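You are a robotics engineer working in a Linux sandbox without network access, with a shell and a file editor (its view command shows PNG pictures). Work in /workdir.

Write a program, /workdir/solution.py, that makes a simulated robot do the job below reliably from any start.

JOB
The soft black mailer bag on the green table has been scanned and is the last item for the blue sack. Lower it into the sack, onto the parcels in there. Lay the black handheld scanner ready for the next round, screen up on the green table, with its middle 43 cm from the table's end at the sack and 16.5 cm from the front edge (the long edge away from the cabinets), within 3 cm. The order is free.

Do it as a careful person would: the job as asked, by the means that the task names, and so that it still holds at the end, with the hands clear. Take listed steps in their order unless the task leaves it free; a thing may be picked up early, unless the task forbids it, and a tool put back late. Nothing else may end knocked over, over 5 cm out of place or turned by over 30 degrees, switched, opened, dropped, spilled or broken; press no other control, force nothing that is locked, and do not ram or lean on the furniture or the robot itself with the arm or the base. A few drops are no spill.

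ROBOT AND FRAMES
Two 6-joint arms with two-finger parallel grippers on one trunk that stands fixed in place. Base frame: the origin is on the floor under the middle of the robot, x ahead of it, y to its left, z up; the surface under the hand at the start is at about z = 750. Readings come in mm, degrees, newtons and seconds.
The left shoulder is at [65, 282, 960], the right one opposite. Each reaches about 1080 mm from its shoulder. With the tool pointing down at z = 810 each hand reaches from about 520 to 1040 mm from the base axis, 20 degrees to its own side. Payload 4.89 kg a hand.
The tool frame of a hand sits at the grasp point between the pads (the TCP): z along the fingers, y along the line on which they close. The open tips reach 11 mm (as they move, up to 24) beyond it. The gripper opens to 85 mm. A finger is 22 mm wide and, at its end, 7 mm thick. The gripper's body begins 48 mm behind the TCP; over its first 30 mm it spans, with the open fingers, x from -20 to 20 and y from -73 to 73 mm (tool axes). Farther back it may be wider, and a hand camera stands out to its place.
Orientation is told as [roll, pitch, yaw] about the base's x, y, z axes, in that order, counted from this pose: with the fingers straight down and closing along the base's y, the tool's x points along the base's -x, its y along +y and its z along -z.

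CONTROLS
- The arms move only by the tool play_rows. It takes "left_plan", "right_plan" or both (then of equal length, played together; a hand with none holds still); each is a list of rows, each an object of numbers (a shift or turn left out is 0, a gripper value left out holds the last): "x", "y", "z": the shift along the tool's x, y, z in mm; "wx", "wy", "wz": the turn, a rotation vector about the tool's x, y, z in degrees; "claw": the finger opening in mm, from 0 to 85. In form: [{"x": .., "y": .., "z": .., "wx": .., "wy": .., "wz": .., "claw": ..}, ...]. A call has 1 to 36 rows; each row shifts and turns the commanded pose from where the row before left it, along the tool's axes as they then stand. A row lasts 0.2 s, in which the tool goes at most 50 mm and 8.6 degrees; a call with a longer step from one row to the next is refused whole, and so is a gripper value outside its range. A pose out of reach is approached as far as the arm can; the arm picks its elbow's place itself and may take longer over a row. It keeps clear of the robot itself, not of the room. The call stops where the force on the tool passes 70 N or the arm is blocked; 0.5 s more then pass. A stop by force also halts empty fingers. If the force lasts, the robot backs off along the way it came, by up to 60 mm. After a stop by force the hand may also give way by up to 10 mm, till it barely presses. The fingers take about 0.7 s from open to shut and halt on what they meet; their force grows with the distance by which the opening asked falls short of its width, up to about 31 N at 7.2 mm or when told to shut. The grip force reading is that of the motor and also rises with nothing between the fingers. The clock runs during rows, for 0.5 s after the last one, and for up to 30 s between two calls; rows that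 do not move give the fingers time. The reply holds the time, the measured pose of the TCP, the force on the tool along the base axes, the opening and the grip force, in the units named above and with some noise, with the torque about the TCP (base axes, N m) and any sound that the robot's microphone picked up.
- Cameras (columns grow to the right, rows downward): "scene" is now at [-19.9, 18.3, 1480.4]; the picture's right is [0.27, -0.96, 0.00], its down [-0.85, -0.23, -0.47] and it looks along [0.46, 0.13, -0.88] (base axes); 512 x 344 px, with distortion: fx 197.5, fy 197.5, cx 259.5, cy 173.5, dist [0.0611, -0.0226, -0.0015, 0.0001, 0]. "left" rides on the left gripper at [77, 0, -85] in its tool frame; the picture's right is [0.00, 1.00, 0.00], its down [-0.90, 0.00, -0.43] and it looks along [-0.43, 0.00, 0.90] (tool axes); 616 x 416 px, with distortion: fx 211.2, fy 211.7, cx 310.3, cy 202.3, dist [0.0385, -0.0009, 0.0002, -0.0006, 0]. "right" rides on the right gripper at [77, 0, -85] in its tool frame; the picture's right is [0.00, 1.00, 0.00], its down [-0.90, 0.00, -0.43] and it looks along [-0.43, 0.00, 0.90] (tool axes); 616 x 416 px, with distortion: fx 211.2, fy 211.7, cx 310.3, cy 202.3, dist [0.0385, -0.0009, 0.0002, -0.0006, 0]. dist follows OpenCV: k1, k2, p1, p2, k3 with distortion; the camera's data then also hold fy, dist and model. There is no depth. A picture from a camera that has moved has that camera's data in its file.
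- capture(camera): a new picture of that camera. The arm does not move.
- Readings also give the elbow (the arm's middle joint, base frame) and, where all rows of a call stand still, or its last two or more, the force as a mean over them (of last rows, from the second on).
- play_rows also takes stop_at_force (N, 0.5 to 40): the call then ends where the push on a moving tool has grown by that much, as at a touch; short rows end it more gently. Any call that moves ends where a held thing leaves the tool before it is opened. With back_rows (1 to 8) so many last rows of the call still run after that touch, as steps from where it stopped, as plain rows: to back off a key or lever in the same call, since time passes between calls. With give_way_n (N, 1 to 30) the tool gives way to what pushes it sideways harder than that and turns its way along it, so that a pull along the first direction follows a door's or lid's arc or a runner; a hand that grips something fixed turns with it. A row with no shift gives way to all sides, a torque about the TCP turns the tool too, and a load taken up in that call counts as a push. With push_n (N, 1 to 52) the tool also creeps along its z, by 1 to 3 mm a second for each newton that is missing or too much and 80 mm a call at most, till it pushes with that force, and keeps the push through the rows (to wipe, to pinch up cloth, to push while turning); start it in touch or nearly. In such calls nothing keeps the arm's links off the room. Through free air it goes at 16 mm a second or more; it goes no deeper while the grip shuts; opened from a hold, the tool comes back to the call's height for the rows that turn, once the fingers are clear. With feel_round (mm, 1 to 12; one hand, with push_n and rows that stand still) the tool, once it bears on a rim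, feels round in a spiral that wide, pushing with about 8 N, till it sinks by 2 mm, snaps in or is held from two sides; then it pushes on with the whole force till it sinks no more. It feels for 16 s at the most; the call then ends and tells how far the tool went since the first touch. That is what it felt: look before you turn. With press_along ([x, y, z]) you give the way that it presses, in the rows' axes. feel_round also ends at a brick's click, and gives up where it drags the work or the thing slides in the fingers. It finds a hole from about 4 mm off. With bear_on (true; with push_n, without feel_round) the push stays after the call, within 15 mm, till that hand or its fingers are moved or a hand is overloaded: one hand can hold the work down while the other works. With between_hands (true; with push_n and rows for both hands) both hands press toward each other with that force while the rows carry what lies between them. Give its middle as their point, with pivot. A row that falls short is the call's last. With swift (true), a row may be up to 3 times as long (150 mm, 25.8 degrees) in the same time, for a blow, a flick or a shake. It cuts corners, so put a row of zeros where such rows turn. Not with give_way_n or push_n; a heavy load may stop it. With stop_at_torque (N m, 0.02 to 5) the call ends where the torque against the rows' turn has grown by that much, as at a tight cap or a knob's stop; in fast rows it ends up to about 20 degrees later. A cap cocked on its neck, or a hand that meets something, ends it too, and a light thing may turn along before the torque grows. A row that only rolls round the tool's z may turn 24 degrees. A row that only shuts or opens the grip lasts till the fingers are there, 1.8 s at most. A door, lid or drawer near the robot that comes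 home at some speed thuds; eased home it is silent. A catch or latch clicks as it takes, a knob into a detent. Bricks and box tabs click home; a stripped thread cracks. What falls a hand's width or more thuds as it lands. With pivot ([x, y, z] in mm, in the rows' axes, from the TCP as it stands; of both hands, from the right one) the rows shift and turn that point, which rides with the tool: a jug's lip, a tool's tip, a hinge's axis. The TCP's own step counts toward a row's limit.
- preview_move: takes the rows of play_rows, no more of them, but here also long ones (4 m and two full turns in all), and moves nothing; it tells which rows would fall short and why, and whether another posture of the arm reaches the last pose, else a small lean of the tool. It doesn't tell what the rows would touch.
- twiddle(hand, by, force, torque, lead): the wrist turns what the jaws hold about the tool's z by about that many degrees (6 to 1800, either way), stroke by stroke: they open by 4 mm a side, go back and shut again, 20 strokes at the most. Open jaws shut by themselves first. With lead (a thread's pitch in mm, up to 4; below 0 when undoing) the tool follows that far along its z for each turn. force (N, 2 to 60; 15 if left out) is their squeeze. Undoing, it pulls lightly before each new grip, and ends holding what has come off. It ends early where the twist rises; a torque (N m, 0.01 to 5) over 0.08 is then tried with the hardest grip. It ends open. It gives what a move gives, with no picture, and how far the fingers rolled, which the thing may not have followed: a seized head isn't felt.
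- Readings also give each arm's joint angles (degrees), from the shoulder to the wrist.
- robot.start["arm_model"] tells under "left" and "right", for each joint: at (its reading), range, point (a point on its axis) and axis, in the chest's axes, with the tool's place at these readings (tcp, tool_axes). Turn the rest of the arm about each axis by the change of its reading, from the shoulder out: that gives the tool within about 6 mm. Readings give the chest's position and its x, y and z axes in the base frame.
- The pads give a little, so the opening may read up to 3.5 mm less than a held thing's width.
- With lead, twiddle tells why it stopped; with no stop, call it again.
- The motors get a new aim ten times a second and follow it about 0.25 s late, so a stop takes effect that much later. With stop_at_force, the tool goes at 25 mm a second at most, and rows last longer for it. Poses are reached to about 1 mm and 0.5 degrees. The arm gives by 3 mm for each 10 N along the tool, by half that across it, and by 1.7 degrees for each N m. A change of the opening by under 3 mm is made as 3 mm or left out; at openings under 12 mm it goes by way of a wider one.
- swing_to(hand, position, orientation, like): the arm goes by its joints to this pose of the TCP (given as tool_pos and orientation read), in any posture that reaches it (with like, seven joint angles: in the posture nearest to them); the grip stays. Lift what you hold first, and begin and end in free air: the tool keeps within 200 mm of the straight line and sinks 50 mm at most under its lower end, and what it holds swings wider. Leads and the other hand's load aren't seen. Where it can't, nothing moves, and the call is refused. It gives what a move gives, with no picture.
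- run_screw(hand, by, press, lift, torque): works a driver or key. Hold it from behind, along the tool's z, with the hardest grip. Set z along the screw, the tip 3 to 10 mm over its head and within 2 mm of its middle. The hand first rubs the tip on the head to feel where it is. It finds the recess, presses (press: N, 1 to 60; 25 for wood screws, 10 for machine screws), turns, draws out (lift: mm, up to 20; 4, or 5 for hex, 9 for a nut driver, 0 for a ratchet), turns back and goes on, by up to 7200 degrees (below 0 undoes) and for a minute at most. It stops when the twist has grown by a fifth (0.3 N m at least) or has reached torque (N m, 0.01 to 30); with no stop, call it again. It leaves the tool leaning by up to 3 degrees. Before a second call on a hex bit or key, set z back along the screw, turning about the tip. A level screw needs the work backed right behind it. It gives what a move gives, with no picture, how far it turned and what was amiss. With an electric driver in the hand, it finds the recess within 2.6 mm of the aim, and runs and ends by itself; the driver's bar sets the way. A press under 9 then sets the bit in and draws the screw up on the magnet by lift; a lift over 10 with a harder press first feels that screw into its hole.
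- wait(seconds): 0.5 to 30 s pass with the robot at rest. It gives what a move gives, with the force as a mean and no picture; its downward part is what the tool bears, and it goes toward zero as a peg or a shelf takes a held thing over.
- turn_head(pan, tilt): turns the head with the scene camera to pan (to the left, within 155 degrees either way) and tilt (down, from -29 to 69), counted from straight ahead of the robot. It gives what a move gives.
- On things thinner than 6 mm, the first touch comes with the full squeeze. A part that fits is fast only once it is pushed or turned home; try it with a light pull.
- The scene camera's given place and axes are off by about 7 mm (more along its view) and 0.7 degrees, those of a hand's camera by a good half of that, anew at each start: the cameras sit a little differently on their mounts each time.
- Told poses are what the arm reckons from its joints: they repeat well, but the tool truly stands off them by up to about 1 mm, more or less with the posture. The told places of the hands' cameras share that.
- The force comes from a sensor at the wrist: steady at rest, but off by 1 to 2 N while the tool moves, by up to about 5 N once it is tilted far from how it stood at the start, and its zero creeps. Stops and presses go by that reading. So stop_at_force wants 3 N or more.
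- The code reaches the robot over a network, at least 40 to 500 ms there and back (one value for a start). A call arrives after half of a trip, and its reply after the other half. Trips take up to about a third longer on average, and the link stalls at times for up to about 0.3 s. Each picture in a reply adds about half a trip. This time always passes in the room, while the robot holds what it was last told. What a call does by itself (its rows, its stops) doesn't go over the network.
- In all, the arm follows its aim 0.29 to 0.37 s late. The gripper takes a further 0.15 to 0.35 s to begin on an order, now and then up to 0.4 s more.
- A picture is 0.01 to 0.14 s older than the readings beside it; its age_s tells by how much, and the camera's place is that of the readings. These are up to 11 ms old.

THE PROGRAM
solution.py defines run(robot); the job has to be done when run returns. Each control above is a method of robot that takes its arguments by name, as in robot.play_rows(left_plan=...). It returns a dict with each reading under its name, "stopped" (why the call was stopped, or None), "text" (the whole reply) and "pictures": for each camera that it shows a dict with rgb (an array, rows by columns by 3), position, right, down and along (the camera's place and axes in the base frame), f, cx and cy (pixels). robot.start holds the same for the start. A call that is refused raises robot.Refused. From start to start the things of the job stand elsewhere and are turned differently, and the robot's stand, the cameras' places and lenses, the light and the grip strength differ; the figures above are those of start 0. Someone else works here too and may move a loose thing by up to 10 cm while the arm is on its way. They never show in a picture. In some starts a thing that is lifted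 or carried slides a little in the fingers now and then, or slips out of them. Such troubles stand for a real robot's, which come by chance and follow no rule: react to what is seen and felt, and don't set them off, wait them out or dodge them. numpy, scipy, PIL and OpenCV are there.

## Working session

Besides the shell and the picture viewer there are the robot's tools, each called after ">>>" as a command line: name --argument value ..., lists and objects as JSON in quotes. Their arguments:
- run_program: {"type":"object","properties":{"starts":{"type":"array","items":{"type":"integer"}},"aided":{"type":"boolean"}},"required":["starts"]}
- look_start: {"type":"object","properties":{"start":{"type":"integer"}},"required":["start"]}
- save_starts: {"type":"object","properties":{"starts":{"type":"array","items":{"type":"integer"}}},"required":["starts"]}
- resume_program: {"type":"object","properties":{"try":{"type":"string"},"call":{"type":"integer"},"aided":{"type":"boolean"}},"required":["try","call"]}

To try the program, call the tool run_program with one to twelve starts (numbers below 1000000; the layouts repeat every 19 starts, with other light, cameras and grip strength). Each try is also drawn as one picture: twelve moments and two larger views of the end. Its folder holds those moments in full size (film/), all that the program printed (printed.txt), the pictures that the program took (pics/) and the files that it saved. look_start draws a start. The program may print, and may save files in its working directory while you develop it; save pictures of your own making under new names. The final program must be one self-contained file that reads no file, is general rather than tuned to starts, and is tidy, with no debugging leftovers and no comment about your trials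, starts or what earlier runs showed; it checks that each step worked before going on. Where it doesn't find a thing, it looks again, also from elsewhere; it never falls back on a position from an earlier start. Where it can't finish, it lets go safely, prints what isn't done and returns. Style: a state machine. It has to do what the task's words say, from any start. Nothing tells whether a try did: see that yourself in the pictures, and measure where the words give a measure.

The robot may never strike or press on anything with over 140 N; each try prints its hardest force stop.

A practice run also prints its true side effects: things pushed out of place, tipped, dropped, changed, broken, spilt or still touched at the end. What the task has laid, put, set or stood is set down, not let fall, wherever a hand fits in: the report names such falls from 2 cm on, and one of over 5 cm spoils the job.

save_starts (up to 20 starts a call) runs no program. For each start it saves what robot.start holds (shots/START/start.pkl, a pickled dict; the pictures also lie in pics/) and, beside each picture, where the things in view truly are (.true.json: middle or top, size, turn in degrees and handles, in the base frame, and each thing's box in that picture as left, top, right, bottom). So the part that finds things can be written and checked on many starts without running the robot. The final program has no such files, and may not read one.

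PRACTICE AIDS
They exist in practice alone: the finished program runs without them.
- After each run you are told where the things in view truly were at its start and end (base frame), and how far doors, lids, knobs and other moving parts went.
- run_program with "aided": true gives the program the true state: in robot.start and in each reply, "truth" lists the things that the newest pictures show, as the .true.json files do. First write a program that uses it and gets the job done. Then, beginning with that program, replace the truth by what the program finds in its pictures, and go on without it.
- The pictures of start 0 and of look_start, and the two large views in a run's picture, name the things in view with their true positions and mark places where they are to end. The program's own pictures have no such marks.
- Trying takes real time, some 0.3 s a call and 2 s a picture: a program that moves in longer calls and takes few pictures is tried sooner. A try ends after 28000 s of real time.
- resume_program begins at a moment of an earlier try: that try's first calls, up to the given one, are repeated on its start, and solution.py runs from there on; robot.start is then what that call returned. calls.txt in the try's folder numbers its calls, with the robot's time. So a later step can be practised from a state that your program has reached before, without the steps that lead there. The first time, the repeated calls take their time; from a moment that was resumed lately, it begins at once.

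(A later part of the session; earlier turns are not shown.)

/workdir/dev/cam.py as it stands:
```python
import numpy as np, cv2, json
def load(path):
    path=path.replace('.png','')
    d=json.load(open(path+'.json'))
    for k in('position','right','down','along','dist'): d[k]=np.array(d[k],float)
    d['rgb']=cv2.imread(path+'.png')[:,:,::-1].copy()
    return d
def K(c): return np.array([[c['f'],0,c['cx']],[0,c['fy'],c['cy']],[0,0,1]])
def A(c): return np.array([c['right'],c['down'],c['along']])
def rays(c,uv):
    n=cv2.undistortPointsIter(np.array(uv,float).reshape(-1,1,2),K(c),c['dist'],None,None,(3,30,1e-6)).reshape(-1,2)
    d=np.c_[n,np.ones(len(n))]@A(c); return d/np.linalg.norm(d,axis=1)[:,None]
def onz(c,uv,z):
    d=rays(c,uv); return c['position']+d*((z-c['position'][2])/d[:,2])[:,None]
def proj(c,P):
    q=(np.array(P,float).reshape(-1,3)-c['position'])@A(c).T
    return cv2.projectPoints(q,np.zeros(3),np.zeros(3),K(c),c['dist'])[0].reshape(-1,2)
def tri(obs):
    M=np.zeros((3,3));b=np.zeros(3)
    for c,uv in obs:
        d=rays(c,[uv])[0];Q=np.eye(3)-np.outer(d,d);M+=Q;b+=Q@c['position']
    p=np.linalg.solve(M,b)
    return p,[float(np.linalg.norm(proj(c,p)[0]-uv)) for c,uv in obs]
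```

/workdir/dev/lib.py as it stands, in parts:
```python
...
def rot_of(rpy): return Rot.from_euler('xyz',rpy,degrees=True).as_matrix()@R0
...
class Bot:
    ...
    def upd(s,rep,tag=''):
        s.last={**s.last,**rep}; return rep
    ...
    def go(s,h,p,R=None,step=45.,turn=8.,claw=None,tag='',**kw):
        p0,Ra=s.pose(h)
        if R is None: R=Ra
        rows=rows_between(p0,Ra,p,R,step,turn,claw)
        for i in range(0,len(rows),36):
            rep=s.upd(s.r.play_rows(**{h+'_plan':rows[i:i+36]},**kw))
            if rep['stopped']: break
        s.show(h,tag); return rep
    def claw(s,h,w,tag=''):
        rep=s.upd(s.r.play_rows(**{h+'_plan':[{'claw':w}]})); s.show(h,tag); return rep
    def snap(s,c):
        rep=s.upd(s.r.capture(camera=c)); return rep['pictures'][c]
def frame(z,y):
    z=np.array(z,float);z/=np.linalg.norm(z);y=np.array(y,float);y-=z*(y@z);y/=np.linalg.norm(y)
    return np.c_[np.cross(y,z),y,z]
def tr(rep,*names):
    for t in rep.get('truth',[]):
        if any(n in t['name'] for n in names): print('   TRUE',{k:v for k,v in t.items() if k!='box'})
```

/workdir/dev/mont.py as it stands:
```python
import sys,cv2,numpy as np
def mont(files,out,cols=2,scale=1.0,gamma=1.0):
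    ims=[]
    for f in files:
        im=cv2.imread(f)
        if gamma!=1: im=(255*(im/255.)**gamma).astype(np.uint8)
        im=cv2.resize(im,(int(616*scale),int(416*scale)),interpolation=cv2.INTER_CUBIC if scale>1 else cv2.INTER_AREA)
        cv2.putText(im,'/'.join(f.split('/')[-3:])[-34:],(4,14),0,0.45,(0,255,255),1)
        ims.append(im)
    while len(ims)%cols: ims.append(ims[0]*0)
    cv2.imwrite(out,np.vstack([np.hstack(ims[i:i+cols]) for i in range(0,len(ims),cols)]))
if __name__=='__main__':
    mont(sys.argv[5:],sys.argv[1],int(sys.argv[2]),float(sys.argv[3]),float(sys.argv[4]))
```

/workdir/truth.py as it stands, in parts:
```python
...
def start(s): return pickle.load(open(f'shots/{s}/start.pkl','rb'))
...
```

View /workdir/pics/a.png

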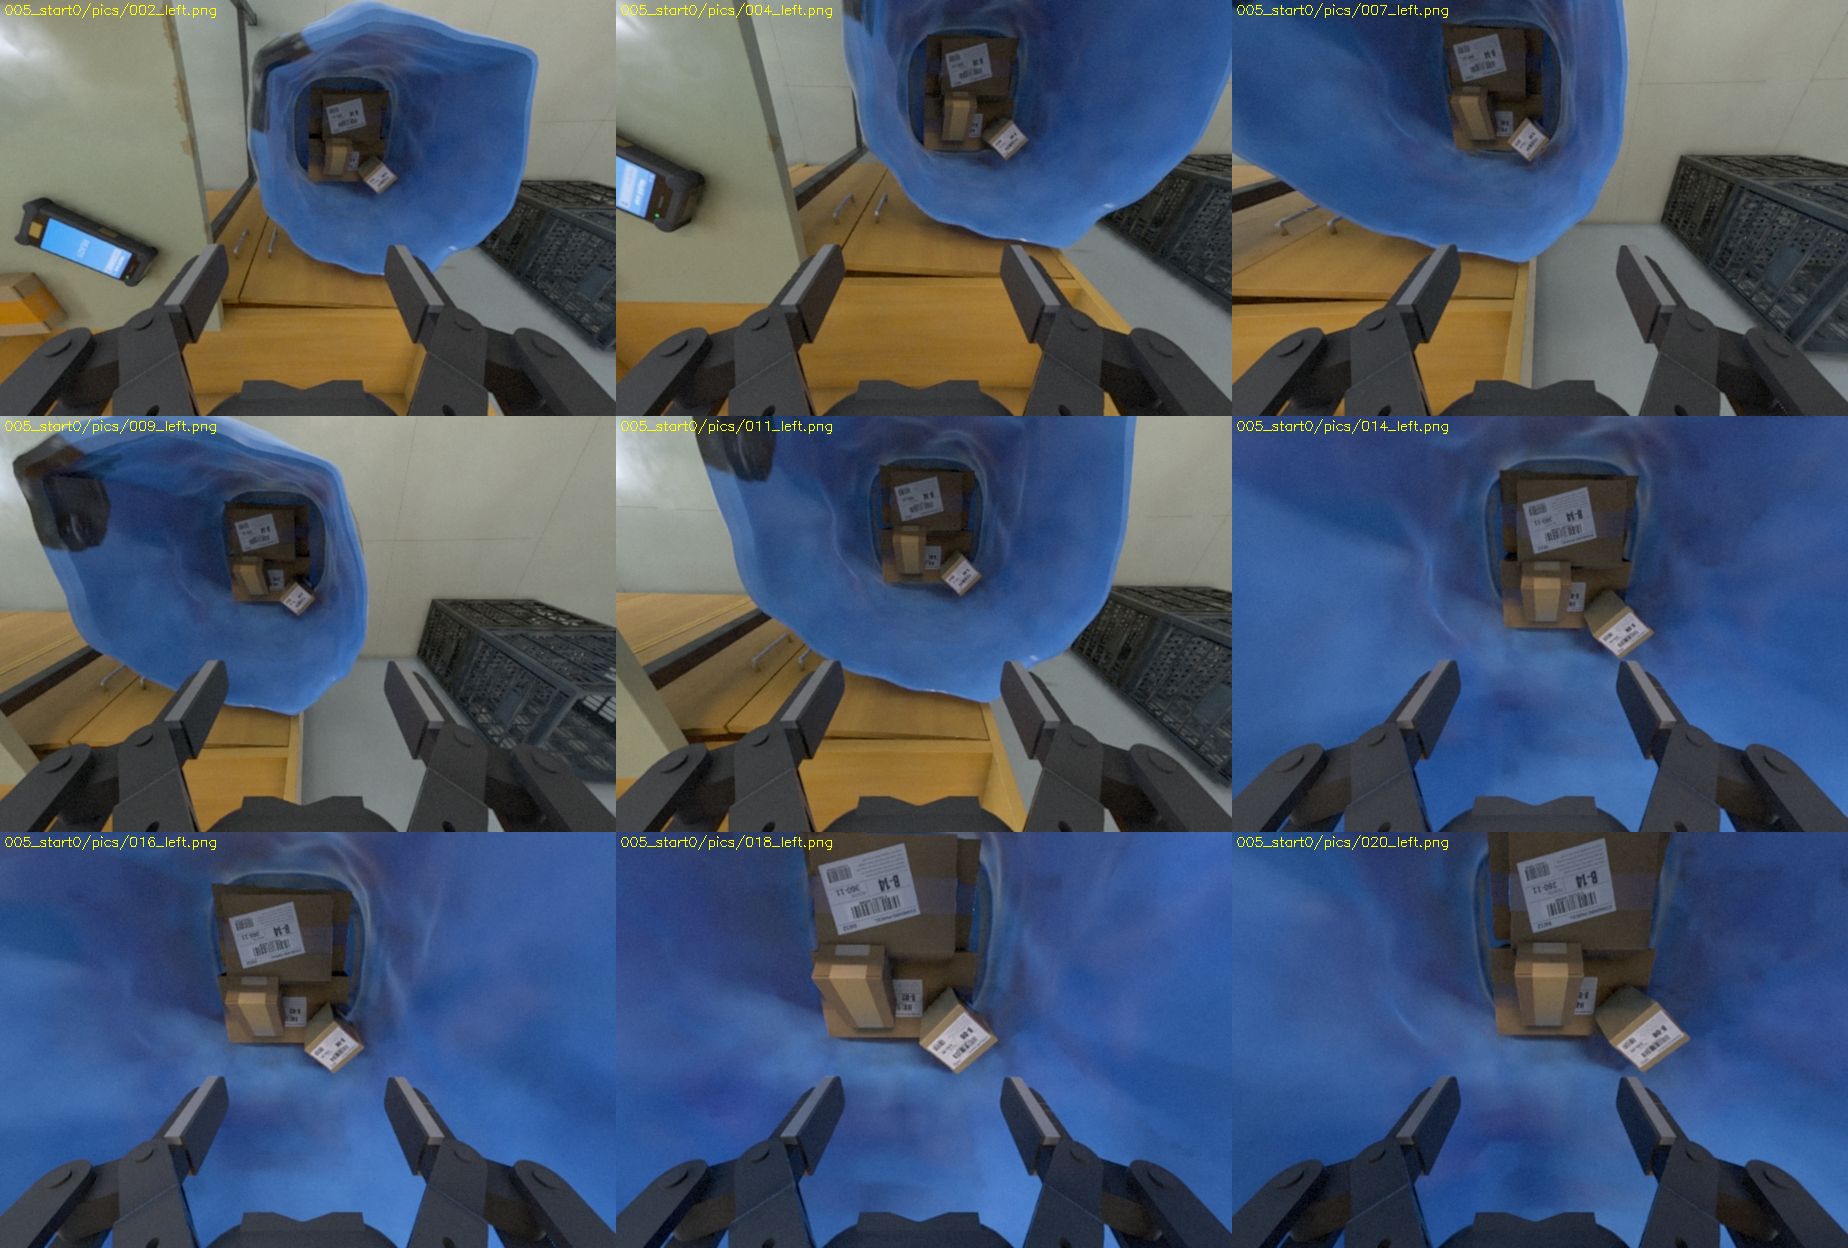

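View /workdir/pics/b.png

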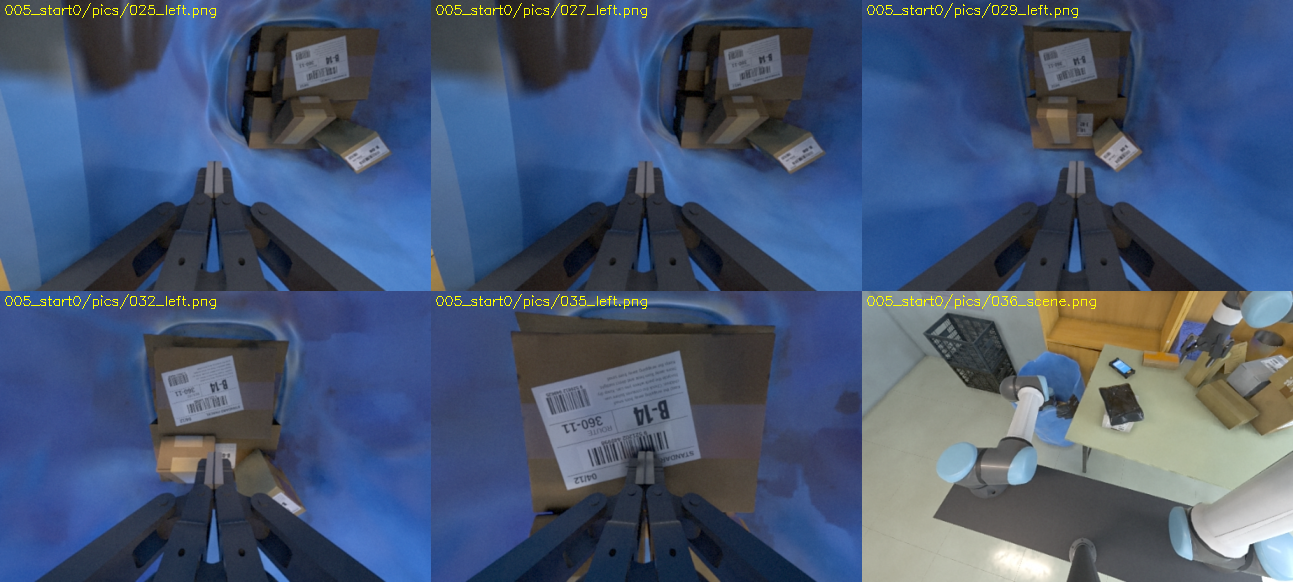

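```bash
cd /workdir; cat > dev/e5.py <<'E'
def run(robot):
    b=Bot(robot)
    R=rot_of([0,0,180-10])
    b.go('left',[750,500,950],R,step=25); b.snap('left'); tr(b.last,'mailer')
    b.go('left',[750,500,540],R,step=25); b.snap('left'); tr(b.last,'mailer','sack')
    b.go('left',[750,500,400],R,stop_at_force=3); b.snap('left'); tr(b.last,'mailer','sack')
    b.claw('left',85); b.upd(robot.wait(seconds=1)); b.snap('left'); tr(b.last,'mailer','sack')
    b.go('left',[780,480,600],R,step=15); b.snap('left'); tr(b.last,'mailer','sack')
    b.go('left',[780,480,900],R,step=25); b.snap('left'); tr(b.last,'mailer','sack')
E
cat dev/lib.py dev/e5.py > solution.py
```

```text
(no output)
```

>>> resume_program --try "004_start0" --call 23 --aided true

```text
start 0: the program ran to its end; ended at 52 s after 13 calls; force stops 0; side effects: none; picture: runs/006_start0/film.png
truly, at the start (base frame, mm): black mailer bag middle [519.0, -21.0, 874.0]; blue sack middle [815.0, 476.0, 321.0]; handheld scanner middle [886.0, 7.0, 760.0], turned -37.0 degrees; green table top [677.0, -499.0, 750.0], turned -94.0 degrees; held parcel middle [520.0, -30.0, 804.0], turned -90.0 degrees; tall parcel middle [891.0, -422.0, 843.0], turned -45.0 degrees; long parcel middle [711.0, -533.0, 787.0], turned -52.0 degrees; front scan key middle [851.0, -41.0, 770.0], slid to -0.0 (shut 0.0, open 1.0); left scan key middle [863.0, 39.0, 760.0], slid to -0.0 (shut 0.0, open 1.0); orange-taped parcel middle [1001.0, -211.0, 765.0], turned -87.0 degrees
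truly, at the end (base frame, mm): black mailer bag middle [801.0, 654.0, 102.0]; blue sack middle [814.0, 477.0, 320.0]; handheld scanner middle [886.0, 7.0, 760.0], turned -37.0 degrees; green table top [677.0, -499.0, 750.0], turned -94.0 degrees; held parcel middle [520.0, -30.0, 804.0], turned -90.0 degrees; tall parcel middle [891.0, -422.0, 843.0], turned -45.0 degrees; long parcel middle [711.0, -533.0, 787.0], turned -52.0 degrees; front scan key middle [851.0, -41.0, 770.0], slid to -0.0 (shut 0.0, open 1.0); orange-taped parcel middle [1001.0, -211.0, 765.0], turned -87.0 degrees
truly, parts that move: front scan key slides from 0 (shut) to 1 (open) mm: -0 at the start, -0 to -0 on the way, -0 at the end; left scan key slides from 0 (shut) to 1 (open) mm: -0 at the start, -0 to -0 on the way, -0 at the end; left cabinet left door turns from 0 (shut) to 100 (open) degrees: 4.6 at the start, 4.6 to 4.6 on the way, 4.6 at the end
ack', 'centre': [815.0, 476.0, 321.0], 'corners': [[1036.0, 699.0, 490.0], [641.0, 680.0, 541.0], [611.0, 224.0, 536.0], [899.0, 224.0, 525.0]], 'top_z': 660.0}
 t 41.7 left [749.5, 499.2, 463.9] [0.1, -0.1, 170.1] F [0.7, -0.2, 0.6] T [0.05, 0.13, -0.01] gap 24.8 grip 31.1 q [-17.7, 76.4, 0.0, 78.2, 154.4, 89.9, 152.4] stop stopped in row 3 (left hand): the force on the tool changed by as much as was asked; the commanded pose now lies on the row's line, as far along as the tool got
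   TRUE {'name': 'black mailer bag', 'centre': [749.0, 498.0, 365.0], 'corners': [[858.0, 490.0, 392.0], [645.0, 527.0, 340.0], [632.0, 517.0, 337.0], [868.0, 476.0, 394.0]], 'top_z': 488.0}
   TRUE {'name': 'blue sack', 'centre': [813.0, 477.0, 320.0], 'corners': [[1031.0, 698.0, 492.0], [635.0, 684.0, 536.0], [610.0, 228.0, 539.0], [899.0, 225.0, 526.0]], 'top_z': 661.0}
 t 43.6 left [749.5, 499.1, 463.6] [0.2, -0.1, 169.8] F [1.1, -0.9, -0.6] T [0.12, 0.16, -0.01] gap 84.8 grip 0.0 q [-17.7, 76.4, 0.0, 78.1, 154.3, 89.9, 152.1] stop None
   TRUE {'name': 'black mailer bag', 'centre': [745.0, 516.0, 363.0], 'corners': [[844.0, 453.0, 406.0], [664.0, 581.0, 326.0], [648.0, 577.0, 324.0], [828.0, 450.0, 404.0]], 'top_z': 486.0}
   TRUE {'name': 'blue sack', 'centre': [813.0, 477.0, 320.0], 'corners': [[1031.0, 698.0, 492.0], [635.0, 684.0, 535.0], [610.0, 228.0, 539.0], [898.0, 225.0, 526.0]], 'top_z': 661.0}
 t 48.2 left [779.2, 479.9, 600.1] [0.1, -0.1, 169.8] F [0.0, 0.1, -0.3] T [-0.02, 0.01, -0.01] gap 85.2 grip 0.0 q [-15.5, 62.3, 0.0, 81.2, 143.4, 89.9, 154.3] stop None
   TRUE {'name': 'black mailer bag', 'centre': [801.0, 654.0, 102.0], 'corners': [[879.0, 635.0, 178.0], [859.0, 693.0, 12.0], [724.0, 675.0, 22.0], [742.0, 618.0, 187.0]], 'top_z': 203.0}
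   TRUE {'name': 'blue sack', 'centre': [814.0, 477.0, 320.0], 'corners': [[1035.0, 700.0, 490.0], [640.0, 682.0, 540.0], [611.0, 225.0, 536.0], [899.0, 225.0, 526.0]], 'top_z': 661.0}
 t 51.6 left [779.3, 479.5, 899.8] [0.0, 0.1, 170.3] F [0.3, -0.5, -0.3] T [0.07, 0.05, -0.01] gap 85.2 grip 0.0 q [-15.5, 36.3, 0.0, 78.0, 114.4, 89.9, 154.9] stop None
   TRUE {'name': 'black mailer bag', 'centre': [801.0, 654.0, 102.0], 'corners': [[879.0, 635.0, 178.0], [859.0, 693.0, 12.0], [724.0, 675.0, 22.0], [742.0, 618.0, 187.0]], 'top_z': 203.0}
   TRUE {'name': 'blue sack', 'centre': [814.0, 477.0, 320.0], 'corners': [[1035.0, 700.0, 490.0], [640.0, 682.0, 540.0], [611.0, 225.0, 536.0], [899.0, 225.0, 526.0]], 'top_z': 661.0}
```

```bash
cd /workdir; P=$(ls -d runs/* | tail -1); echo $P; cat $P/printed.txt | cut -c1-220 | head -9; python3 dev/mont.py pics/b.png 3 0.7 0.7 $(ls $P/pics/*.png | grep -v 000_ | tail -6)
```

```text
runs/006_start0
 t 33.0 left [750.5, 499.8, 949.7] [-0.5, 0.1, 170.1] F [0.2, -0.1, -1.6] T [0.05, 0.02, 0.01] gap 24.8 grip 31.0 q [-17.5, 30.1, 0.0, 80.2, 110.6, 90.4, 152.5] stop None
   TRUE {'name': 'black mailer bag', 'centre': [750.0, 500.0, 849.0], 'corners': [[860.0, 492.0, 878.0], [647.0, 529.0, 823.0], [634.0, 519.0, 820.0], [869.0, 478.0, 880.0]], 'top_z': 974.0}
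 t 37.3 left [748.5, 498.8, 540.4] [0.2, -0.1, 170.1] F [0.0, -0.4, -2.0] T [0.06, 0.0, 0.0] gap 24.8 grip 31.1 q [-17.7, 67.0, 0.0, 84.2, 151.1, 89.9, 152.4] stop None
   TRUE {'name': 'black mailer bag', 'centre': [748.0, 498.0, 439.0], 'corners': [[857.0, 490.0, 468.0], [645.0, 527.0, 413.0], [632.0, 517.0, 411.0], [867.0, 476.0, 470.0]], 'top_z': 564.0}
   TRUE {'name': 'blue sack', 'centre': [815.0, 476.0, 321.0], 'corners': [[1036.0, 699.0, 490.0], [641.0, 680.0, 541.0], [611.0, 224.0, 536.0], [899.0, 224.0, 525.0]], 'top_z': 660.0}
 t 41.7 left [749.5, 499.2, 463.9] [0.1, -0.1, 170.1] F [0.7, -0.2, 0.6] T [0.05, 0.13, -0.01] gap 24.8 grip 31.1 q [-17.7, 76.4, 0.0, 78.2, 154.4, 89.9, 152.4] stop stopped in row 3 (left hand): the force on the tool ch
   TRUE {'name': 'black mailer bag', 'centre': [749.0, 498.0, 365.0], 'corners': [[858.0, 490.0, 392.0], [645.0, 527.0, 340.0], [632.0, 517.0, 337.0], [868.0, 476.0, 394.0]], 'top_z': 488.0}
   TRUE {'name': 'blue sack', 'centre': [813.0, 477.0, 320.0], 'corners': [[1031.0, 698.0, 492.0], [635.0, 684.0, 536.0], [610.0, 228.0, 539.0], [899.0, 225.0, 526.0]], 'top_z': 661.0}
 t 43.6 left [749.5, 499.1, 463.6] [0.2, -0.1, 169.8] F [1.1, -0.9, -0.6] T [0.12, 0.16, -0.01] gap 84.8 grip 0.0 q [-17.7, 76.4, 0.0, 78.1, 154.3, 89.9, 152.1] stop None
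```

View /workdir/pics/b.png

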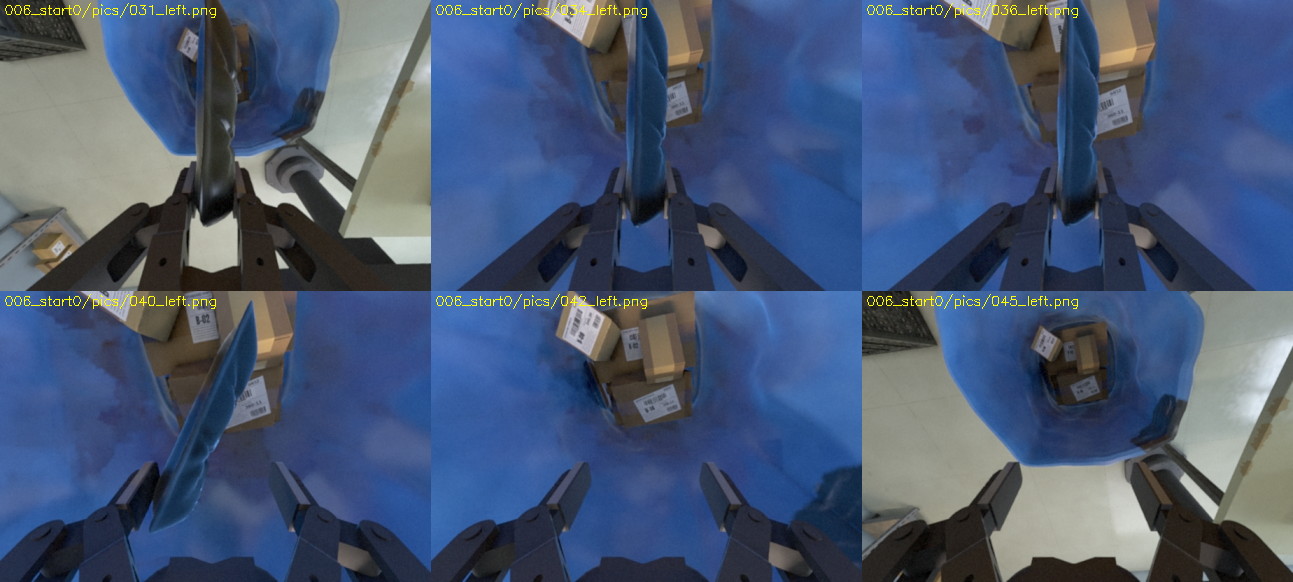

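```bash
cd /workdir; cat >> dev/cam.py <<'E'
def ortho(c,z,x0,x1,y0,y1,res=1.):
    xs=np.arange(x1,x0,-res);ys=np.arange(y1,y0,-res)
    X,Y=np.meshgrid(xs,ys,indexing='ij')
    uv=proj(c,np.c_[X.ravel(),Y.ravel(),np.full(X.size,z)]).astype(np.float32).reshape(X.shape+(2,))
    return cv2.remap(c['rgb'],uv[...,0],uv[...,1],cv2.INTER_CUBIC)
E
cat > /tmp/t.py <<'E'
import sys; sys.path.insert(0,'dev')
from cam import *
P='runs/005_start0/pics/'
C=[load(P+n+'_left') for n in('014','016','018','020','029','025','011')]
x0,x1,y0,y1=580,1040,260,700
zs=np.arange(100,400,3.)
cost=[]
for z in zs:
    ims=[cv2.cvtColor(ortho(c,z,x0,x1,y0,y1,2),cv2.COLOR_RGB2LAB).astype(np.float32) for c in C[:6]]
    ims=[i-cv2.GaussianBlur(i,(0,0),8) for i in ims]
    v=np.array(ims); m=np.median(v,0)
    cost.append(cv2.GaussianBlur(np.minimum(np.abs(v-m).sum(-1),15).mean(0),(0,0),2.5))
H=zs[np.argmin(cost,0)]
h=cv2.applyColorMap(((H-100)/300*255).astype(np.uint8),cv2.COLORMAP_TURBO); h=cv2.resize(h,None,fx=2,fy=2,interpolation=0)
def grid(im):
    im=im.copy()
    for x in range(600,x1,50): cv2.line(im,(0,x1-x),(8,x1-x),(255,255,255)); cv2.putText(im,str(x),(10,x1-x+4),0,.35,(255,255,255))
    for y in range(300,y1,50): cv2.line(im,(y1-y,0),(y1-y,8),(255,255,255)); cv2.putText(im,str(y),(y1-y-10,18),0,.35,(255,255,255))
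    return im
o=[grid((255*(ortho(C[4],z,x0,x1,y0,y1)[...,::-1]/255)**.6).astype(np.uint8)) for z in(255,320)]
cv2.imwrite('pics/a.png',np.hstack(o+[grid(h)]))
np.set_printoptions(linewidth=200)
print(H[10::10,10::10].astype(int))
E
python3 /tmp/t.py
```

```text
[[271 277 295 301 307 289 286 289 310 190 391 391 187 196 199 262 253 223 235 253 193]
 [289 295 304 313 319 313 310 313 325 211 397 397 232 232 229 280 265 262 250 238 220]
 [304 307 316 319 322 343 343 355 154 130 106 394 265 268 322 301 169 295 271 259 235]
 [325 337 349 355 322 385 124 148 313 187 199 370 307 301 301 205 199 181 301 304 328]
 [307 316 364 376 388 118 145 190 208 205 223 238 229 196 334 211 214 367 373 352 334]
 [382 334 382 397 322 319 322 220 196 259 256 256 253 253 253 238 220 193 388 373 388]
 [298 316 319 103 100 223 238 298 199 193 313 274 271 277 274 169 229 208 373 355 328]
 [262 394 328 118 184 100 118 325 193 193 349 289 286 292 289 265 397 364 349 370 175]
 [367 397 388 145 190 202 199 169 109 241 100 304 301 310 307 274 301 397 394 343 178]
 [385 397 388 175 193 199 211 208 199 226 178 325 340 319 319 319 331 391 397 379 208]
 [175 202 382 397 205 223 229 241 253 274 292 313 292 301 310 220 235 301 376 397 193]
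 [364 202 250 391 109 154 217 229 247 265 280 289 271 274 283 232 373 397 361 268 340]
 [325 364 370 397 169 205 229 247 253 259 265 265 262 262 262 265 190 160 394 370 220]
 [334 361 376 385 397 223 241 253 256 256 256 256 256 256 256 259 193 166 388 355 205]
 [292 313 325 364 178 229 235 256 250 250 250 250 253 250 250 253 202 160 316 346 196]
 [220 292 241 100 166 193 226 244 247 244 244 244 247 244 244 244 217 169 310 271 160]
 [193 226 397 397 172 205 217 238 241 238 238 235 238 235 235 238 397 397 397 397 148]
 [361 367 373 367 388 178 205 223 229 232 229 229 229 226 226 226 181 364 352 343 145]
 [319 292 307 319 319 337 397 379 397 196 202 190 190 187 178 151 151 127 286 289 286]
 [238 253 274 313 331 334 394 361 394 394 394 394 367 394 397 397 280 271 232 244 223]
 [241 397 397 397 397 397 397 397 397 397 397 397 397 397 397 397 397 397 181 166 157]
 [397 397 397 397 397 397 397 397 397 397 397 397 397 397 397 397 397 397 397 397 397]]
```

View /workdir/pics/a.png

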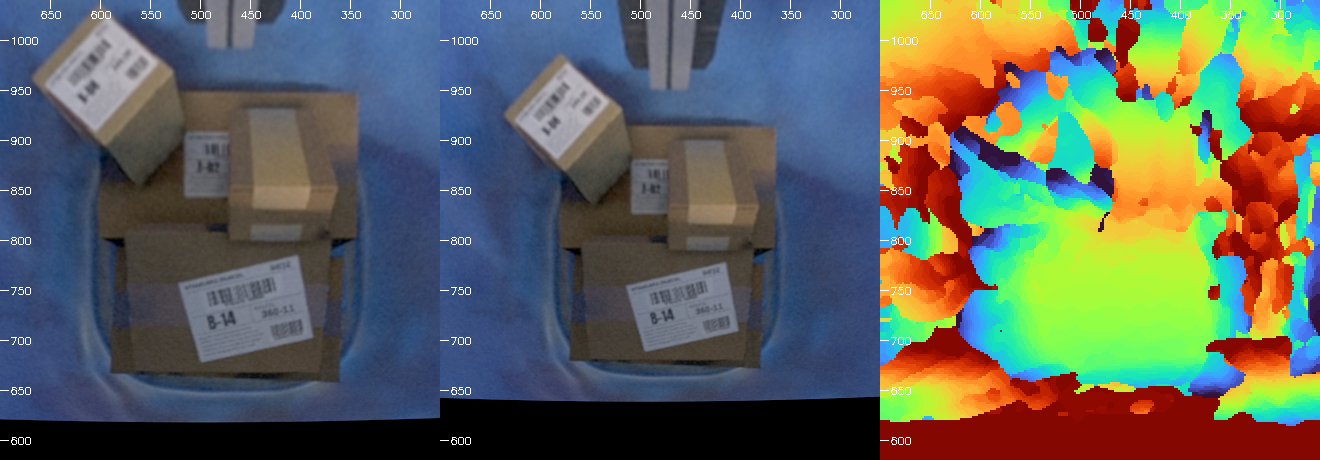

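```bash
cd /workdir; cat > /tmp/t.py <<'E'
import sys; sys.path.insert(0,'dev')
from cam import *
import glob
def blue(c):
    h=cv2.cvtColor(cv2.GaussianBlur(c['rgb'],(0,0),.8),cv2.COLOR_RGB2HSV)
    m=((h[...,0]>100)&(h[...,0]<125)&(h[...,1]>110)).astype(np.uint8)
    n,l,st,_=cv2.connectedComponentsWithStats(m); k=1+np.argmax(st[1:,4])
    cs,_=cv2.findContours((l==k).astype(np.uint8),cv2.RETR_EXTERNAL,cv2.CHAIN_APPROX_NONE)
    return cs[0][:,0]
C=[load('runs/005_start0/pics/'+n+'_left') for n in('002','004','007','009','011')]+[load('runs/002_start0/pics/002_left'),load('runs/002_start0/pics/000_left'),load('runs/002_start0/pics/015_right')]
ims=[]
cols=[(255,0,0),(0,255,0),(0,0,255),(255,255,0),(255,0,255),(0,255,255),(255,255,255),(128,128,128)]
for z in(540,590,640):
    im=np.zeros((600,600,3),np.uint8)
    for c,col in zip(C,cols):
        uv=blue(c); uv=uv[(uv[:,1]>1)&(uv[:,0]>1)&(uv[:,0]<614)]
        P=onz(c,uv,z)
        for p in P: cv2.circle(im,(int(760-p[1]),int(1120-p[0])),1,col,-1)
    for x in range(550,1120,50): cv2.putText(im,str(x),(0,1120-x+4),0,.35,(255,255,255))
    for y in range(200,760,50): cv2.putText(im,str(y),(760-y-10,10),0,.35,(255,255,255))
    cv2.putText(im,f'z={z}',(280,300),0,.6,(255,255,255))
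    ims.append(im)
cv2.imwrite('pics/a.png',np.hstack(ims))
E
python3 /tmp/t.py
cat > dev/kin.py <<'E'
import numpy as np,pickle
from scipy.spatial.transform import Rotation as Rot
class Kin:
    def __init__(s,m,chest=(0,0,960)):
        s.m=m; s.at=np.array(m['at']); s.P=np.array(m['point'])+chest; s.A=np.array(m['axis']); s.tcp=np.array(m['tcp'])+chest; s.R=np.array(m['tool_axes']).T
        s.J=[0,1,3,4,5,6]; s.rng=np.array(m['range'])
    def fk(s,q):
        R=np.eye(3);t=np.zeros(3);pts=[];ax=[]
        for j in s.J:
            pts.append(R@s.P[j]+t); ax.append(R@s.A[j])
            Q=Rot.from_rotvec(s.A[j]*np.radians(q[j]-s.at[j])).as_matrix()
            t=t+R@(s.P[j]-Q@s.P[j]); R=R@Q
        return R@s.tcp+t,R@s.R,np.array(pts),np.array(ax)
    def ik(s,p,R,q0,it=60):
        q=np.array(q0,float)
        for i in range(it):
            pp,RR,pts,ax=s.fk(q)
            e=np.r_[p-pp,200*Rot.from_matrix(R@RR.T).as_rotvec()]
            if np.linalg.norm(e)<.05: break
            J=np.r_[np.cross(ax,pp-pts).T,200*ax.T]
            dq=J.T@np.linalg.solve(J@J.T+25*np.eye(6),e)
            dq*=min(1,.3/np.abs(dq).max())
            q[s.J]+=np.degrees(dq); q=np.clip(q,s.rng[:,0],s.rng[:,1])
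        return q,np.linalg.norm(e)
st=pickle.load(open('/workdir/shots/0/start.pkl','rb'))
KL=Kin(st['arm_model']['left']);KR=Kin(st['arm_model']['right'])
E
python3 -c "
import sys; sys.path.insert(0,'dev')
from kin import *
np.set_printoptions(precision=1,suppress=True)
print(KL.fk([-17.7, 76.4, 0.0, 78.2, 154.4, 89.9, 152.4])[:3])
print(KL.fk([-0.1, 48.8, 0.0, 84.0, 42.8, 25.9, 89.9])[:3])
"
```

```text
(array([749.2, 498.9, 463.5]), array([[ 1. , -0.2, -0. ],
       [-0.2, -1. , -0. ],
       [-0. ,  0. , -1. ]]), array([[  60. ,  420. ,  960. ],
       [ 102. ,  288.6,  960. ],
       [ 455.7,  538.9, 1060. ],
       [ 615.9,  590. ,  705.9],
       [ 654.5,  469.1,  705.9],
       [ 749.5,  499.2,  605.6]]))
(array([562.3,  69.1, 873.6]), array([[ 0.9, -0. , -0.4],
       [-0.4,  0. , -0.9],
       [ 0. ,  1. , -0. ]]), array([[  60. ,  420. ,  960. ],
       [  60.3,  282. ,  960. ],
       [ 379.8,  413.6, 1240. ],
       [ 667.4,  414. ,  973.7],
       [ 667.7,  287.1,  973.6],
       [ 624.2,  197.1,  873.7]]))
```

View /workdir/pics/a.png

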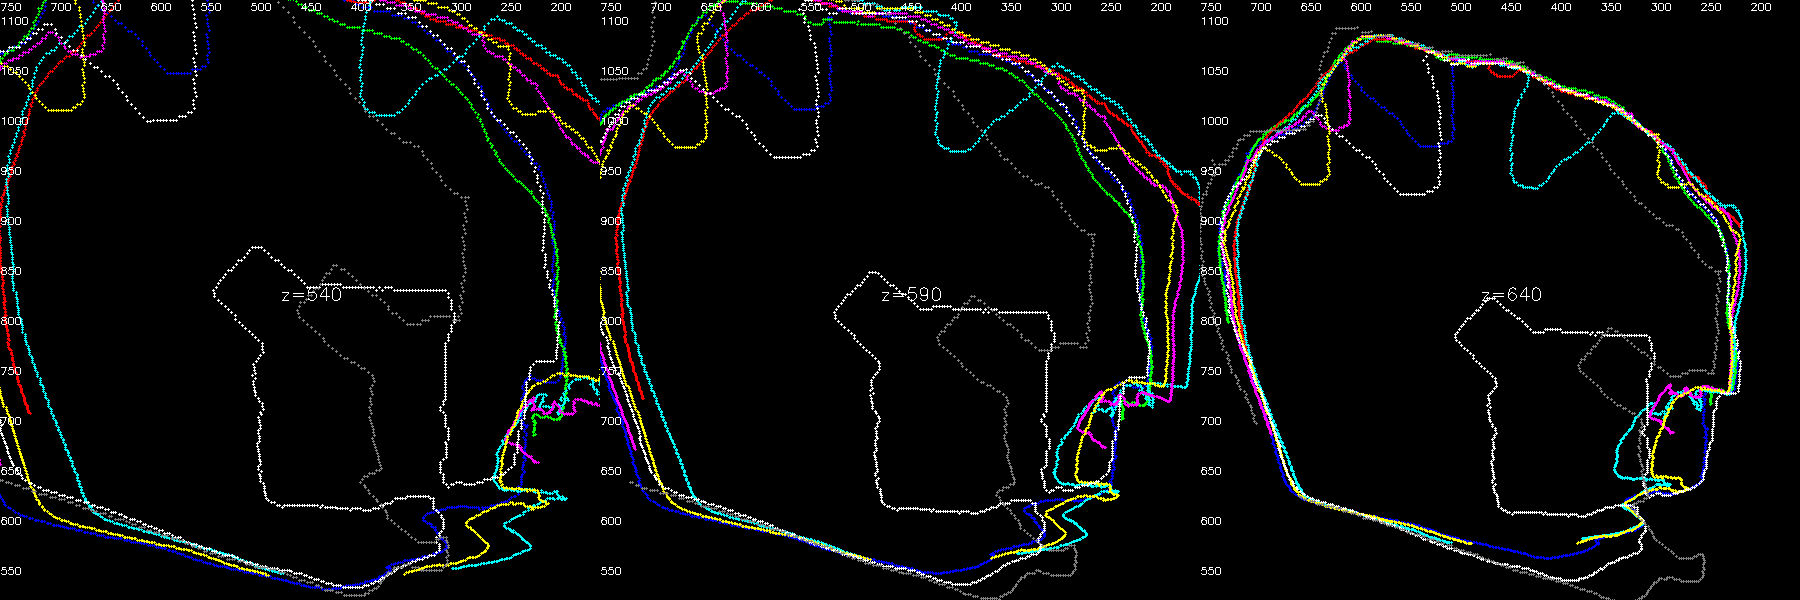

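```bash
cd /workdir; cat > dev/search.py <<'E'
import sys; sys.path.insert(0,'dev')
from kin import *; from lib import frame
import cv2
np.set_printoptions(precision=0,suppress=True,linewidth=200)
rim=np.array([(615,300),(600,400),(610,500),(640,660),(750,700),(880,725),(980,690),(1075,590),(1055,450),(1010,320),(900,240),(740,240),(645,265)],np.float32)
low=np.array([(640,330),(625,400),(625,500),(650,650),(750,660),(880,670),(960,650),(1010,590),(1000,450),(980,340),(900,295),(740,290),(660,295)],np.float32)
def pen(p,r,off):
    p=p-off
    t=np.clip((p[2]-200)/440,0,1); poly=(low*(1-t)+rim*t).astype(np.float32)
    d=cv2.pointPolygonTest(poly,(float(p[0]),float(p[1])),True)
    if p[2]>640:
        h=p[2]-640
        if h>r: return -99
        r=np.sqrt(r*r-h*h)
    return r-d
def spheres(q):
    p,R,pts,ax=KL.fk(q); z=R[:,2]; S=[]
    wc=p-242*z
    for t in np.linspace(80,262,6): S.append((p-t*z,40,'hand'))
    S.append((p+R@[77,0,-85],20,'cam'))
    for t in np.linspace(-.2,1,4): S.append((pts[4]+(wc-pts[4])*t,40,'w2'))
    for t in np.linspace(-.2,1,4): S.append((pts[3]+(pts[4]-pts[3])*t,42,'w1'))
    for t in np.linspace(0,.8,10): S.append((pts[3]+(pts[2]-pts[3])*t,40,'fore'))
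    return S
def ev(p,R,off,q0):
    q,e=KL.ik(p+off,R,q0)
    S=spheres(q); w={}
    for c,r,n in S: w[n]=max(w.get(n,-99),pen(c,r,off))
    tb=min(np.hypot(max(0,c[1]-off[1]-(171+(820-c[0]+off[0])*.07)),max(0,690-c[2],c[2]-750))-r for c,r,n in S)
    return q,e,w,tb
if __name__=='__main__':
  for yaw in(60,90,110,128):
    u=np.array([np.cos(np.radians(yaw)),np.sin(np.radians(yaw)),0])
    tcp=np.array([745,480,345.])-u*88
    for phi in(30,45):
      for lam in(0,15,30):
        s,c=np.sin(np.radians(phi)),np.cos(np.radians(phi))
        R=frame(u*s+[0,0,-c],u*c+[0,0,s])
        R=R@Rot.from_euler('y',np.sign(R[0,0])*lam,degrees=True).as_matrix()
        out=f'{yaw} {phi} {lam} {tcp}'
        for off in([-50,50,0],[50,-50,0],[50,50,0]):
            q,e,w,tb=ev(tcp,R,np.array(off),[-10,80,0,70,150,90,0])
            out+=f' | e{e:.0f} elb{q[3]:.0f} '+' '.join(f'{k}{v:.0f}' for k,v in w.items() if k!='cam')+f' tb{tb:.0f}'
        print(out)
E
python3 dev/search.py
```

```text
60 30 0 [701. 404. 345.] | e0 elb84 hand36 w2137 w1123 fore116 tb119 | e0 elb64 hand36 w2136 w1119 fore128 tb119 | e0 elb66 hand36 w2137 w1121 fore140 tb119
60 30 15 [701. 404. 345.] | e0 elb86 hand76 w2173 w1181 fore172 tb148 | e0 elb69 hand76 w2174 w1158 fore170 tb148 | e0 elb71 hand76 w2174 w1176 fore182 tb148
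60 30 30 [701. 404. 345.] | e0 elb85 hand118 w2200 w1233 fore222 tb193 | e0 elb69 hand118 w2200 w1201 fore207 tb193 | e0 elb71 hand118 w2200 w1226 fore221 tb193
60 45 0 [701. 404. 345.] | e0 elb77 hand90 w2171 w1156 fore130 tb130 | e0 elb57 hand90 w2167 w1152 fore155 tb130 | e0 elb59 hand90 w2170 w1156 fore165 tb130
60 45 15 [701. 404. 345.] | e0 elb78 hand113 w2195 w1183 fore177 tb150 | e0 elb61 hand113 w2197 w1183 fore188 tb150 | e0 elb63 hand113 w2195 w1181 fore196 tb150
60 45 30 [701. 404. 345.] | e0 elb78 hand150 w2215 w1233 fore223 tb190 | e0 elb61 hand150 w2217 w1205 fore216 tb190 | e0 elb63 hand150 w2216 w1227 fore228 tb190
90 30 0 [745. 392. 345.] | e0 elb70 hand27 w262 w148 fore29 tb105 | e0 elb42 hand27 w250 w138 fore52 tb105 | e0 elb47 hand27 w261 w148 fore65 tb105
90 30 15 [745. 392. 345.] | e0 elb75 hand38 w2108 w193 fore76 tb112 | e0 elb52 hand38 w2100 w185 fore105 tb112 | e0 elb55 hand38 w2107 w193 fore115 tb112
90 30 30 [745. 392. 345.] | e0 elb75 hand63 w2144 w1130 fore119 tb135 | e0 elb54 hand63 w2144 w1129 fore152 tb135 | e0 elb57 hand63 w2144 w1130 fore159 tb135
90 45 0 [745. 392. 345.] | e0 elb63 hand86 w295 w192 fore40 tb123 | e0 elb29 hand86 w279 w178 fore86 tb123 | e0 elb37 hand86 w295 w192 fore97 tb119
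90 45 15 [745. 392. 345.] | e0 elb67 hand93 w2134 w1120 fore85 tb126 | e0 elb41 hand93 w2125 w1113 fore129 tb129 | e0 elb45 hand93 w2134 w1121 fore143 tb120
90 45 30 [745. 392. 345.] | e0 elb66 hand96 w2160 w1149 fore117 tb137 | e19 elb42 hand91 w2148 w1137 fore165 tb138 | e17 elb45 hand90 w2152 w1141 fore174 tb130
110 30 0 [775. 397. 345.] | e0 elb58 hand14 w222 w119 fore-29 tb111 | e29 elb9 hand12 w24 w11 fore9 tb99 | e0 elb22 hand14 w221 w118 fore29 tb111
110 30 15 [775. 397. 345.] | e0 elb65 hand33 w256 w151 fore23 tb109 | e0 elb34 hand33 w245 w136 fore61 tb109 | e0 elb39 hand33 w256 w150 fore71 tb109
110 30 30 [775. 397. 345.] | e0 elb66 hand56 w2103 w190 fore72 tb122 | e0 elb40 hand56 w296 w183 fore118 tb122 | e0 elb43 hand56 w2103 w190 fore128 tb122
110 45 0 [775. 397. 345.] | e0 elb46 hand70 w258 w156 fore-27 tb107 | e734 elb2 hand65 w251 w140 fore-61 tb40 | e101 elb2 hand60 w249 w145 fore-65 tb32
110 45 15 [775. 397. 345.] | e0 elb56 hand87 w289 w187 fore25 tb124 | e105 elb13 hand84 w271 w167 fore43 tb70 | e28 elb22 hand85 w285 w183 fore90 tb108
110 45 30 [775. 397. 345.] | e0 elb57 hand99 w2117 w1108 fore77 tb119 | e72 elb24 hand92 w288 w187 fore106 tb91 | e61 elb29 hand90 w2100 w198 fore123 tb102
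128 30 0 [799. 411. 345.] | e0 elb44 hand-19 w2-18 w1-17 fore-70 tb123 | e772 elb2 hand-4 w2-8 w1-43 fore-66 tb111 | e203 elb2 hand-18 w2-24 w1-25 fore-66 tb95
128 30 15 [799. 411. 345.] | e0 elb54 hand20 w226 w122 fore-25 tb120 | e80 elb2 hand12 w23 w1-3 fore-68 tb71 | e42 elb11 hand15 w218 w114 fore20 tb96
128 30 30 [799. 411. 345.] | e0 elb57 hand51 w263 w160 fore27 tb122 | e46 elb18 hand49 w242 w142 fore66 tb90 | e9 elb25 hand50 w261 w159 fore104 tb116
128 45 0 [799. 411. 345.] | e0 elb20 hand39 w226 w119 fore-60 tb110 | e729 elb2 hand17 w29 w1-15 fore-67 tb87 | e727 elb2 hand45 w233 w111 fore-70 tb57
128 45 15 [799. 411. 345.] | e0 elb39 hand66 w254 w152 fore-28 tb118 | e728 elb2 hand61 w246 w134 fore-63 tb45 | e179 elb2 hand58 w246 w139 fore-66 tb35
128 45 30 [799. 411. 345.] | e0 elb46 hand92 w287 w185 fore29 tb123 | e128 elb2 hand83 w268 w154 fore-57 tb28 | e197 elb19 hand87 w283 w181 fore75 tb94
```

```bash
cd /workdir; cat > dev/e6.py <<'E'
def tilt(phi,yaw=92):
    u=np.array([np.cos(np.radians(yaw)),np.sin(np.radians(yaw)),0]); s,c=np.sin(np.radians(phi)),np.cos(np.radians(phi))
    return frame(u*s+[0,0,-c],u*c+[0,0,s])
def run(robot):
    b=Bot(robot)
    def obs(): b.snap('left'); tr(b.last,'mailer','sack')
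    b.go('left',[790,470,950],tilt(0),step=25)
    b.go('left',[780,450,680],tilt(15),step=25); obs()
    b.go('left',[755,450,480],tilt(35),step=15); obs()
    b.go('left',[755,450,400],stop_at_force=3); obs()
    b.go('left',[755,420,400],tilt(40),step=5); obs()
    b.go('left',[755,400,360],tilt(40),step=5); obs()
    b.claw('left',85); obs()
    b.go('left',[755,385,325],tilt(35),step=5); obs()
    b.go('left',[755,350,330],tilt(25),step=5); obs()
    b.go('left',[755,350,420],tilt(10),step=10); obs()
    b.go('left',[800,460,600],tilt(0),step=20); obs()
    b.go('left',[800,460,900],tilt(0),step=25); obs()
E
cat dev/lib.py dev/e6.py > solution.py
```

```text
(no output)
```

>>> resume_program --try "004_start0" --call 23 --aided true

```text
start 0: the program ran to its end; ended at 69 s after 23 calls; force stops 0; side effects: none; picture: runs/007_start0/film.png
truly, at the start (base frame, mm): black mailer bag middle [519.0, -21.0, 874.0]; blue sack middle [815.0, 476.0, 321.0]; handheld scanner middle [886.0, 7.0, 760.0], turned -37.0 degrees; green table top [677.0, -499.0, 750.0], turned -94.0 degrees; held parcel middle [520.0, -30.0, 804.0], turned -90.0 degrees; tall parcel middle [891.0, -422.0, 843.0], turned -45.0 degrees; long parcel middle [711.0, -533.0, 787.0], turned -52.0 degrees; front scan key middle [851.0, -41.0, 770.0], slid to -0.0 (shut 0.0, open 1.0); left scan key middle [863.0, 39.0, 760.0], slid to -0.0 (shut 0.0, open 1.0); orange-taped parcel middle [1001.0, -211.0, 765.0], turned -87.0 degrees
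truly, at the end (base frame, mm): black mailer bag middle [722.0, 472.0, 257.0]; blue sack middle [814.0, 476.0, 320.0]; handheld scanner middle [886.0, 7.0, 760.0], turned -37.0 degrees; green table top [677.0, -499.0, 750.0], turned -94.0 degrees; held parcel middle [520.0, -30.0, 804.0], turned -90.0 degrees; tall parcel middle [891.0, -422.0, 843.0], turned -45.0 degrees; long parcel middle [711.0, -533.0, 787.0], turned -52.0 degrees; front scan key middle [851.0, -41.0, 770.0], slid to -0.0 (shut 0.0, open 1.0); orange-taped parcel middle [1001.0, -211.0, 765.0], turned -87.0 degrees
truly, parts that move: front scan key slides from 0 (shut) to 1 (open) mm: -0 at the start, -0 to -0 on the way, -0 at the end; left scan key slides from 0 (shut) to 1 (open) mm: -0 at the start, -0 to -0 on the way, -0 at the end; left cabinet left door turns from 0 (shut) to 100 (open) degrees: 4.6 at the start, 4.6 to 4.6 on the way, 4.6 at the end
741.0, 468.0, 275.0], 'corners': [[845.0, 508.0, 322.0], [733.0, 586.0, 256.0], [635.0, 422.0, 227.0], [741.0, 348.0, 306.0]], 'top_z': 326.0}
   TRUE {'name': 'blue sack', 'centre': [804.0, 455.0, 314.0], 'corners': [[1030.0, 677.0, 497.0], [652.0, 661.0, 3.0], [592.0, 183.0, 498.0], [874.0, 190.0, 506.0]], 'top_z': 660.0}
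 t 59.4 left [755.3, 350.4, 330.4] [25.1, 0.1, 1.9] F [-1.1, 0.0, -0.2] T [0.06, -0.09, -0.05] gap 85.2 grip 0.1 q [3.1, 98.3, 0.0, 53.2, 149.1, 115.0, 5.5] stop None
   TRUE {'name': 'black mailer bag', 'centre': [722.0, 472.0, 257.0], 'corners': [[825.0, 525.0, 292.0], [694.0, 589.0, 248.0], [616.0, 414.0, 223.0], [748.0, 351.0, 266.0]], 'top_z': 299.0}
   TRUE {'name': 'blue sack', 'centre': [804.0, 457.0, 317.0], 'corners': [[1031.0, 683.0, 497.0], [652.0, 661.0, 5.0], [591.0, 186.0, 506.0], [873.0, 195.0, 515.0]], 'top_z': 661.0}
 t 62.2 left [755.1, 350.4, 419.5] [9.9, 0.1, 1.8] F [-0.5, -0.6, -0.8] T [0.11, -0.05, -0.02] gap 85.2 grip 0.2 q [-1.9, 83.1, 0.0, 71.0, 154.1, 99.9, 0.0] stop None
   TRUE {'name': 'black mailer bag', 'centre': [722.0, 472.0, 257.0], 'corners': [[825.0, 526.0, 291.0], [694.0, 589.0, 248.0], [616.0, 414.0, 223.0], [748.0, 351.0, 266.0]], 'top_z': 299.0}
   TRUE {'name': 'blue sack', 'centre': [811.0, 474.0, 320.0], 'corners': [[1034.0, 699.0, 490.0], [639.0, 671.0, 541.0], [583.0, 244.0, 533.0], [889.0, 224.0, 527.0]], 'top_z': 660.0}
 t 65.3 left [798.9, 460.2, 599.8] [0.1, -0.1, 2.0] F [0.5, -0.2, -0.2] T [0.04, 0.07, -0.02] gap 85.2 grip 0.0 q [-13.5, 63.9, 0.0, 77.3, 141.3, 90.1, -11.5] stop None
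   TRUE {'name': 'black mailer bag', 'centre': [722.0, 472.0, 257.0], 'corners': [[825.0, 526.0, 291.0], [694.0, 589.0, 248.0], [616.0, 414.0, 223.0], [748.0, 351.0, 266.0]], 'top_z': 299.0}
   TRUE {'name': 'blue sack', 'centre': [814.0, 476.0, 320.0], 'corners': [[1036.0, 699.0, 490.0], [641.0, 678.0, 541.0], [609.0, 222.0, 534.0], [897.0, 223.0, 525.0]], 'top_z': 660.0}
 t 68.9 left [800.0, 460.6, 900.2] [-0.4, 0.0, 2.0] F [0.5, -0.1, -0.4] T [0.03, 0.07, -0.03] gap 85.2 grip 0.0 q [-13.7, 38.8, 0.0, 73.5, 112.2, 89.6, -11.7] stop None
   TRUE {'name': 'black mailer bag', 'centre': [722.0, 472.0, 257.0], 'corners': [[825.0, 526.0, 291.0], [694.0, 589.0, 248.0], [616.0, 414.0, 223.0], [748.0, 351.0, 266.0]], 'top_z': 299.0}
   TRUE {'name': 'blue sack', 'centre': [814.0, 476.0, 320.0], 'corners': [[1036.0, 699.0, 490.0], [641.0, 678.0, 541.0], [609.0, 222.0, 534.0], [897.0, 223.0, 525.0]], 'top_z': 660.0}
```

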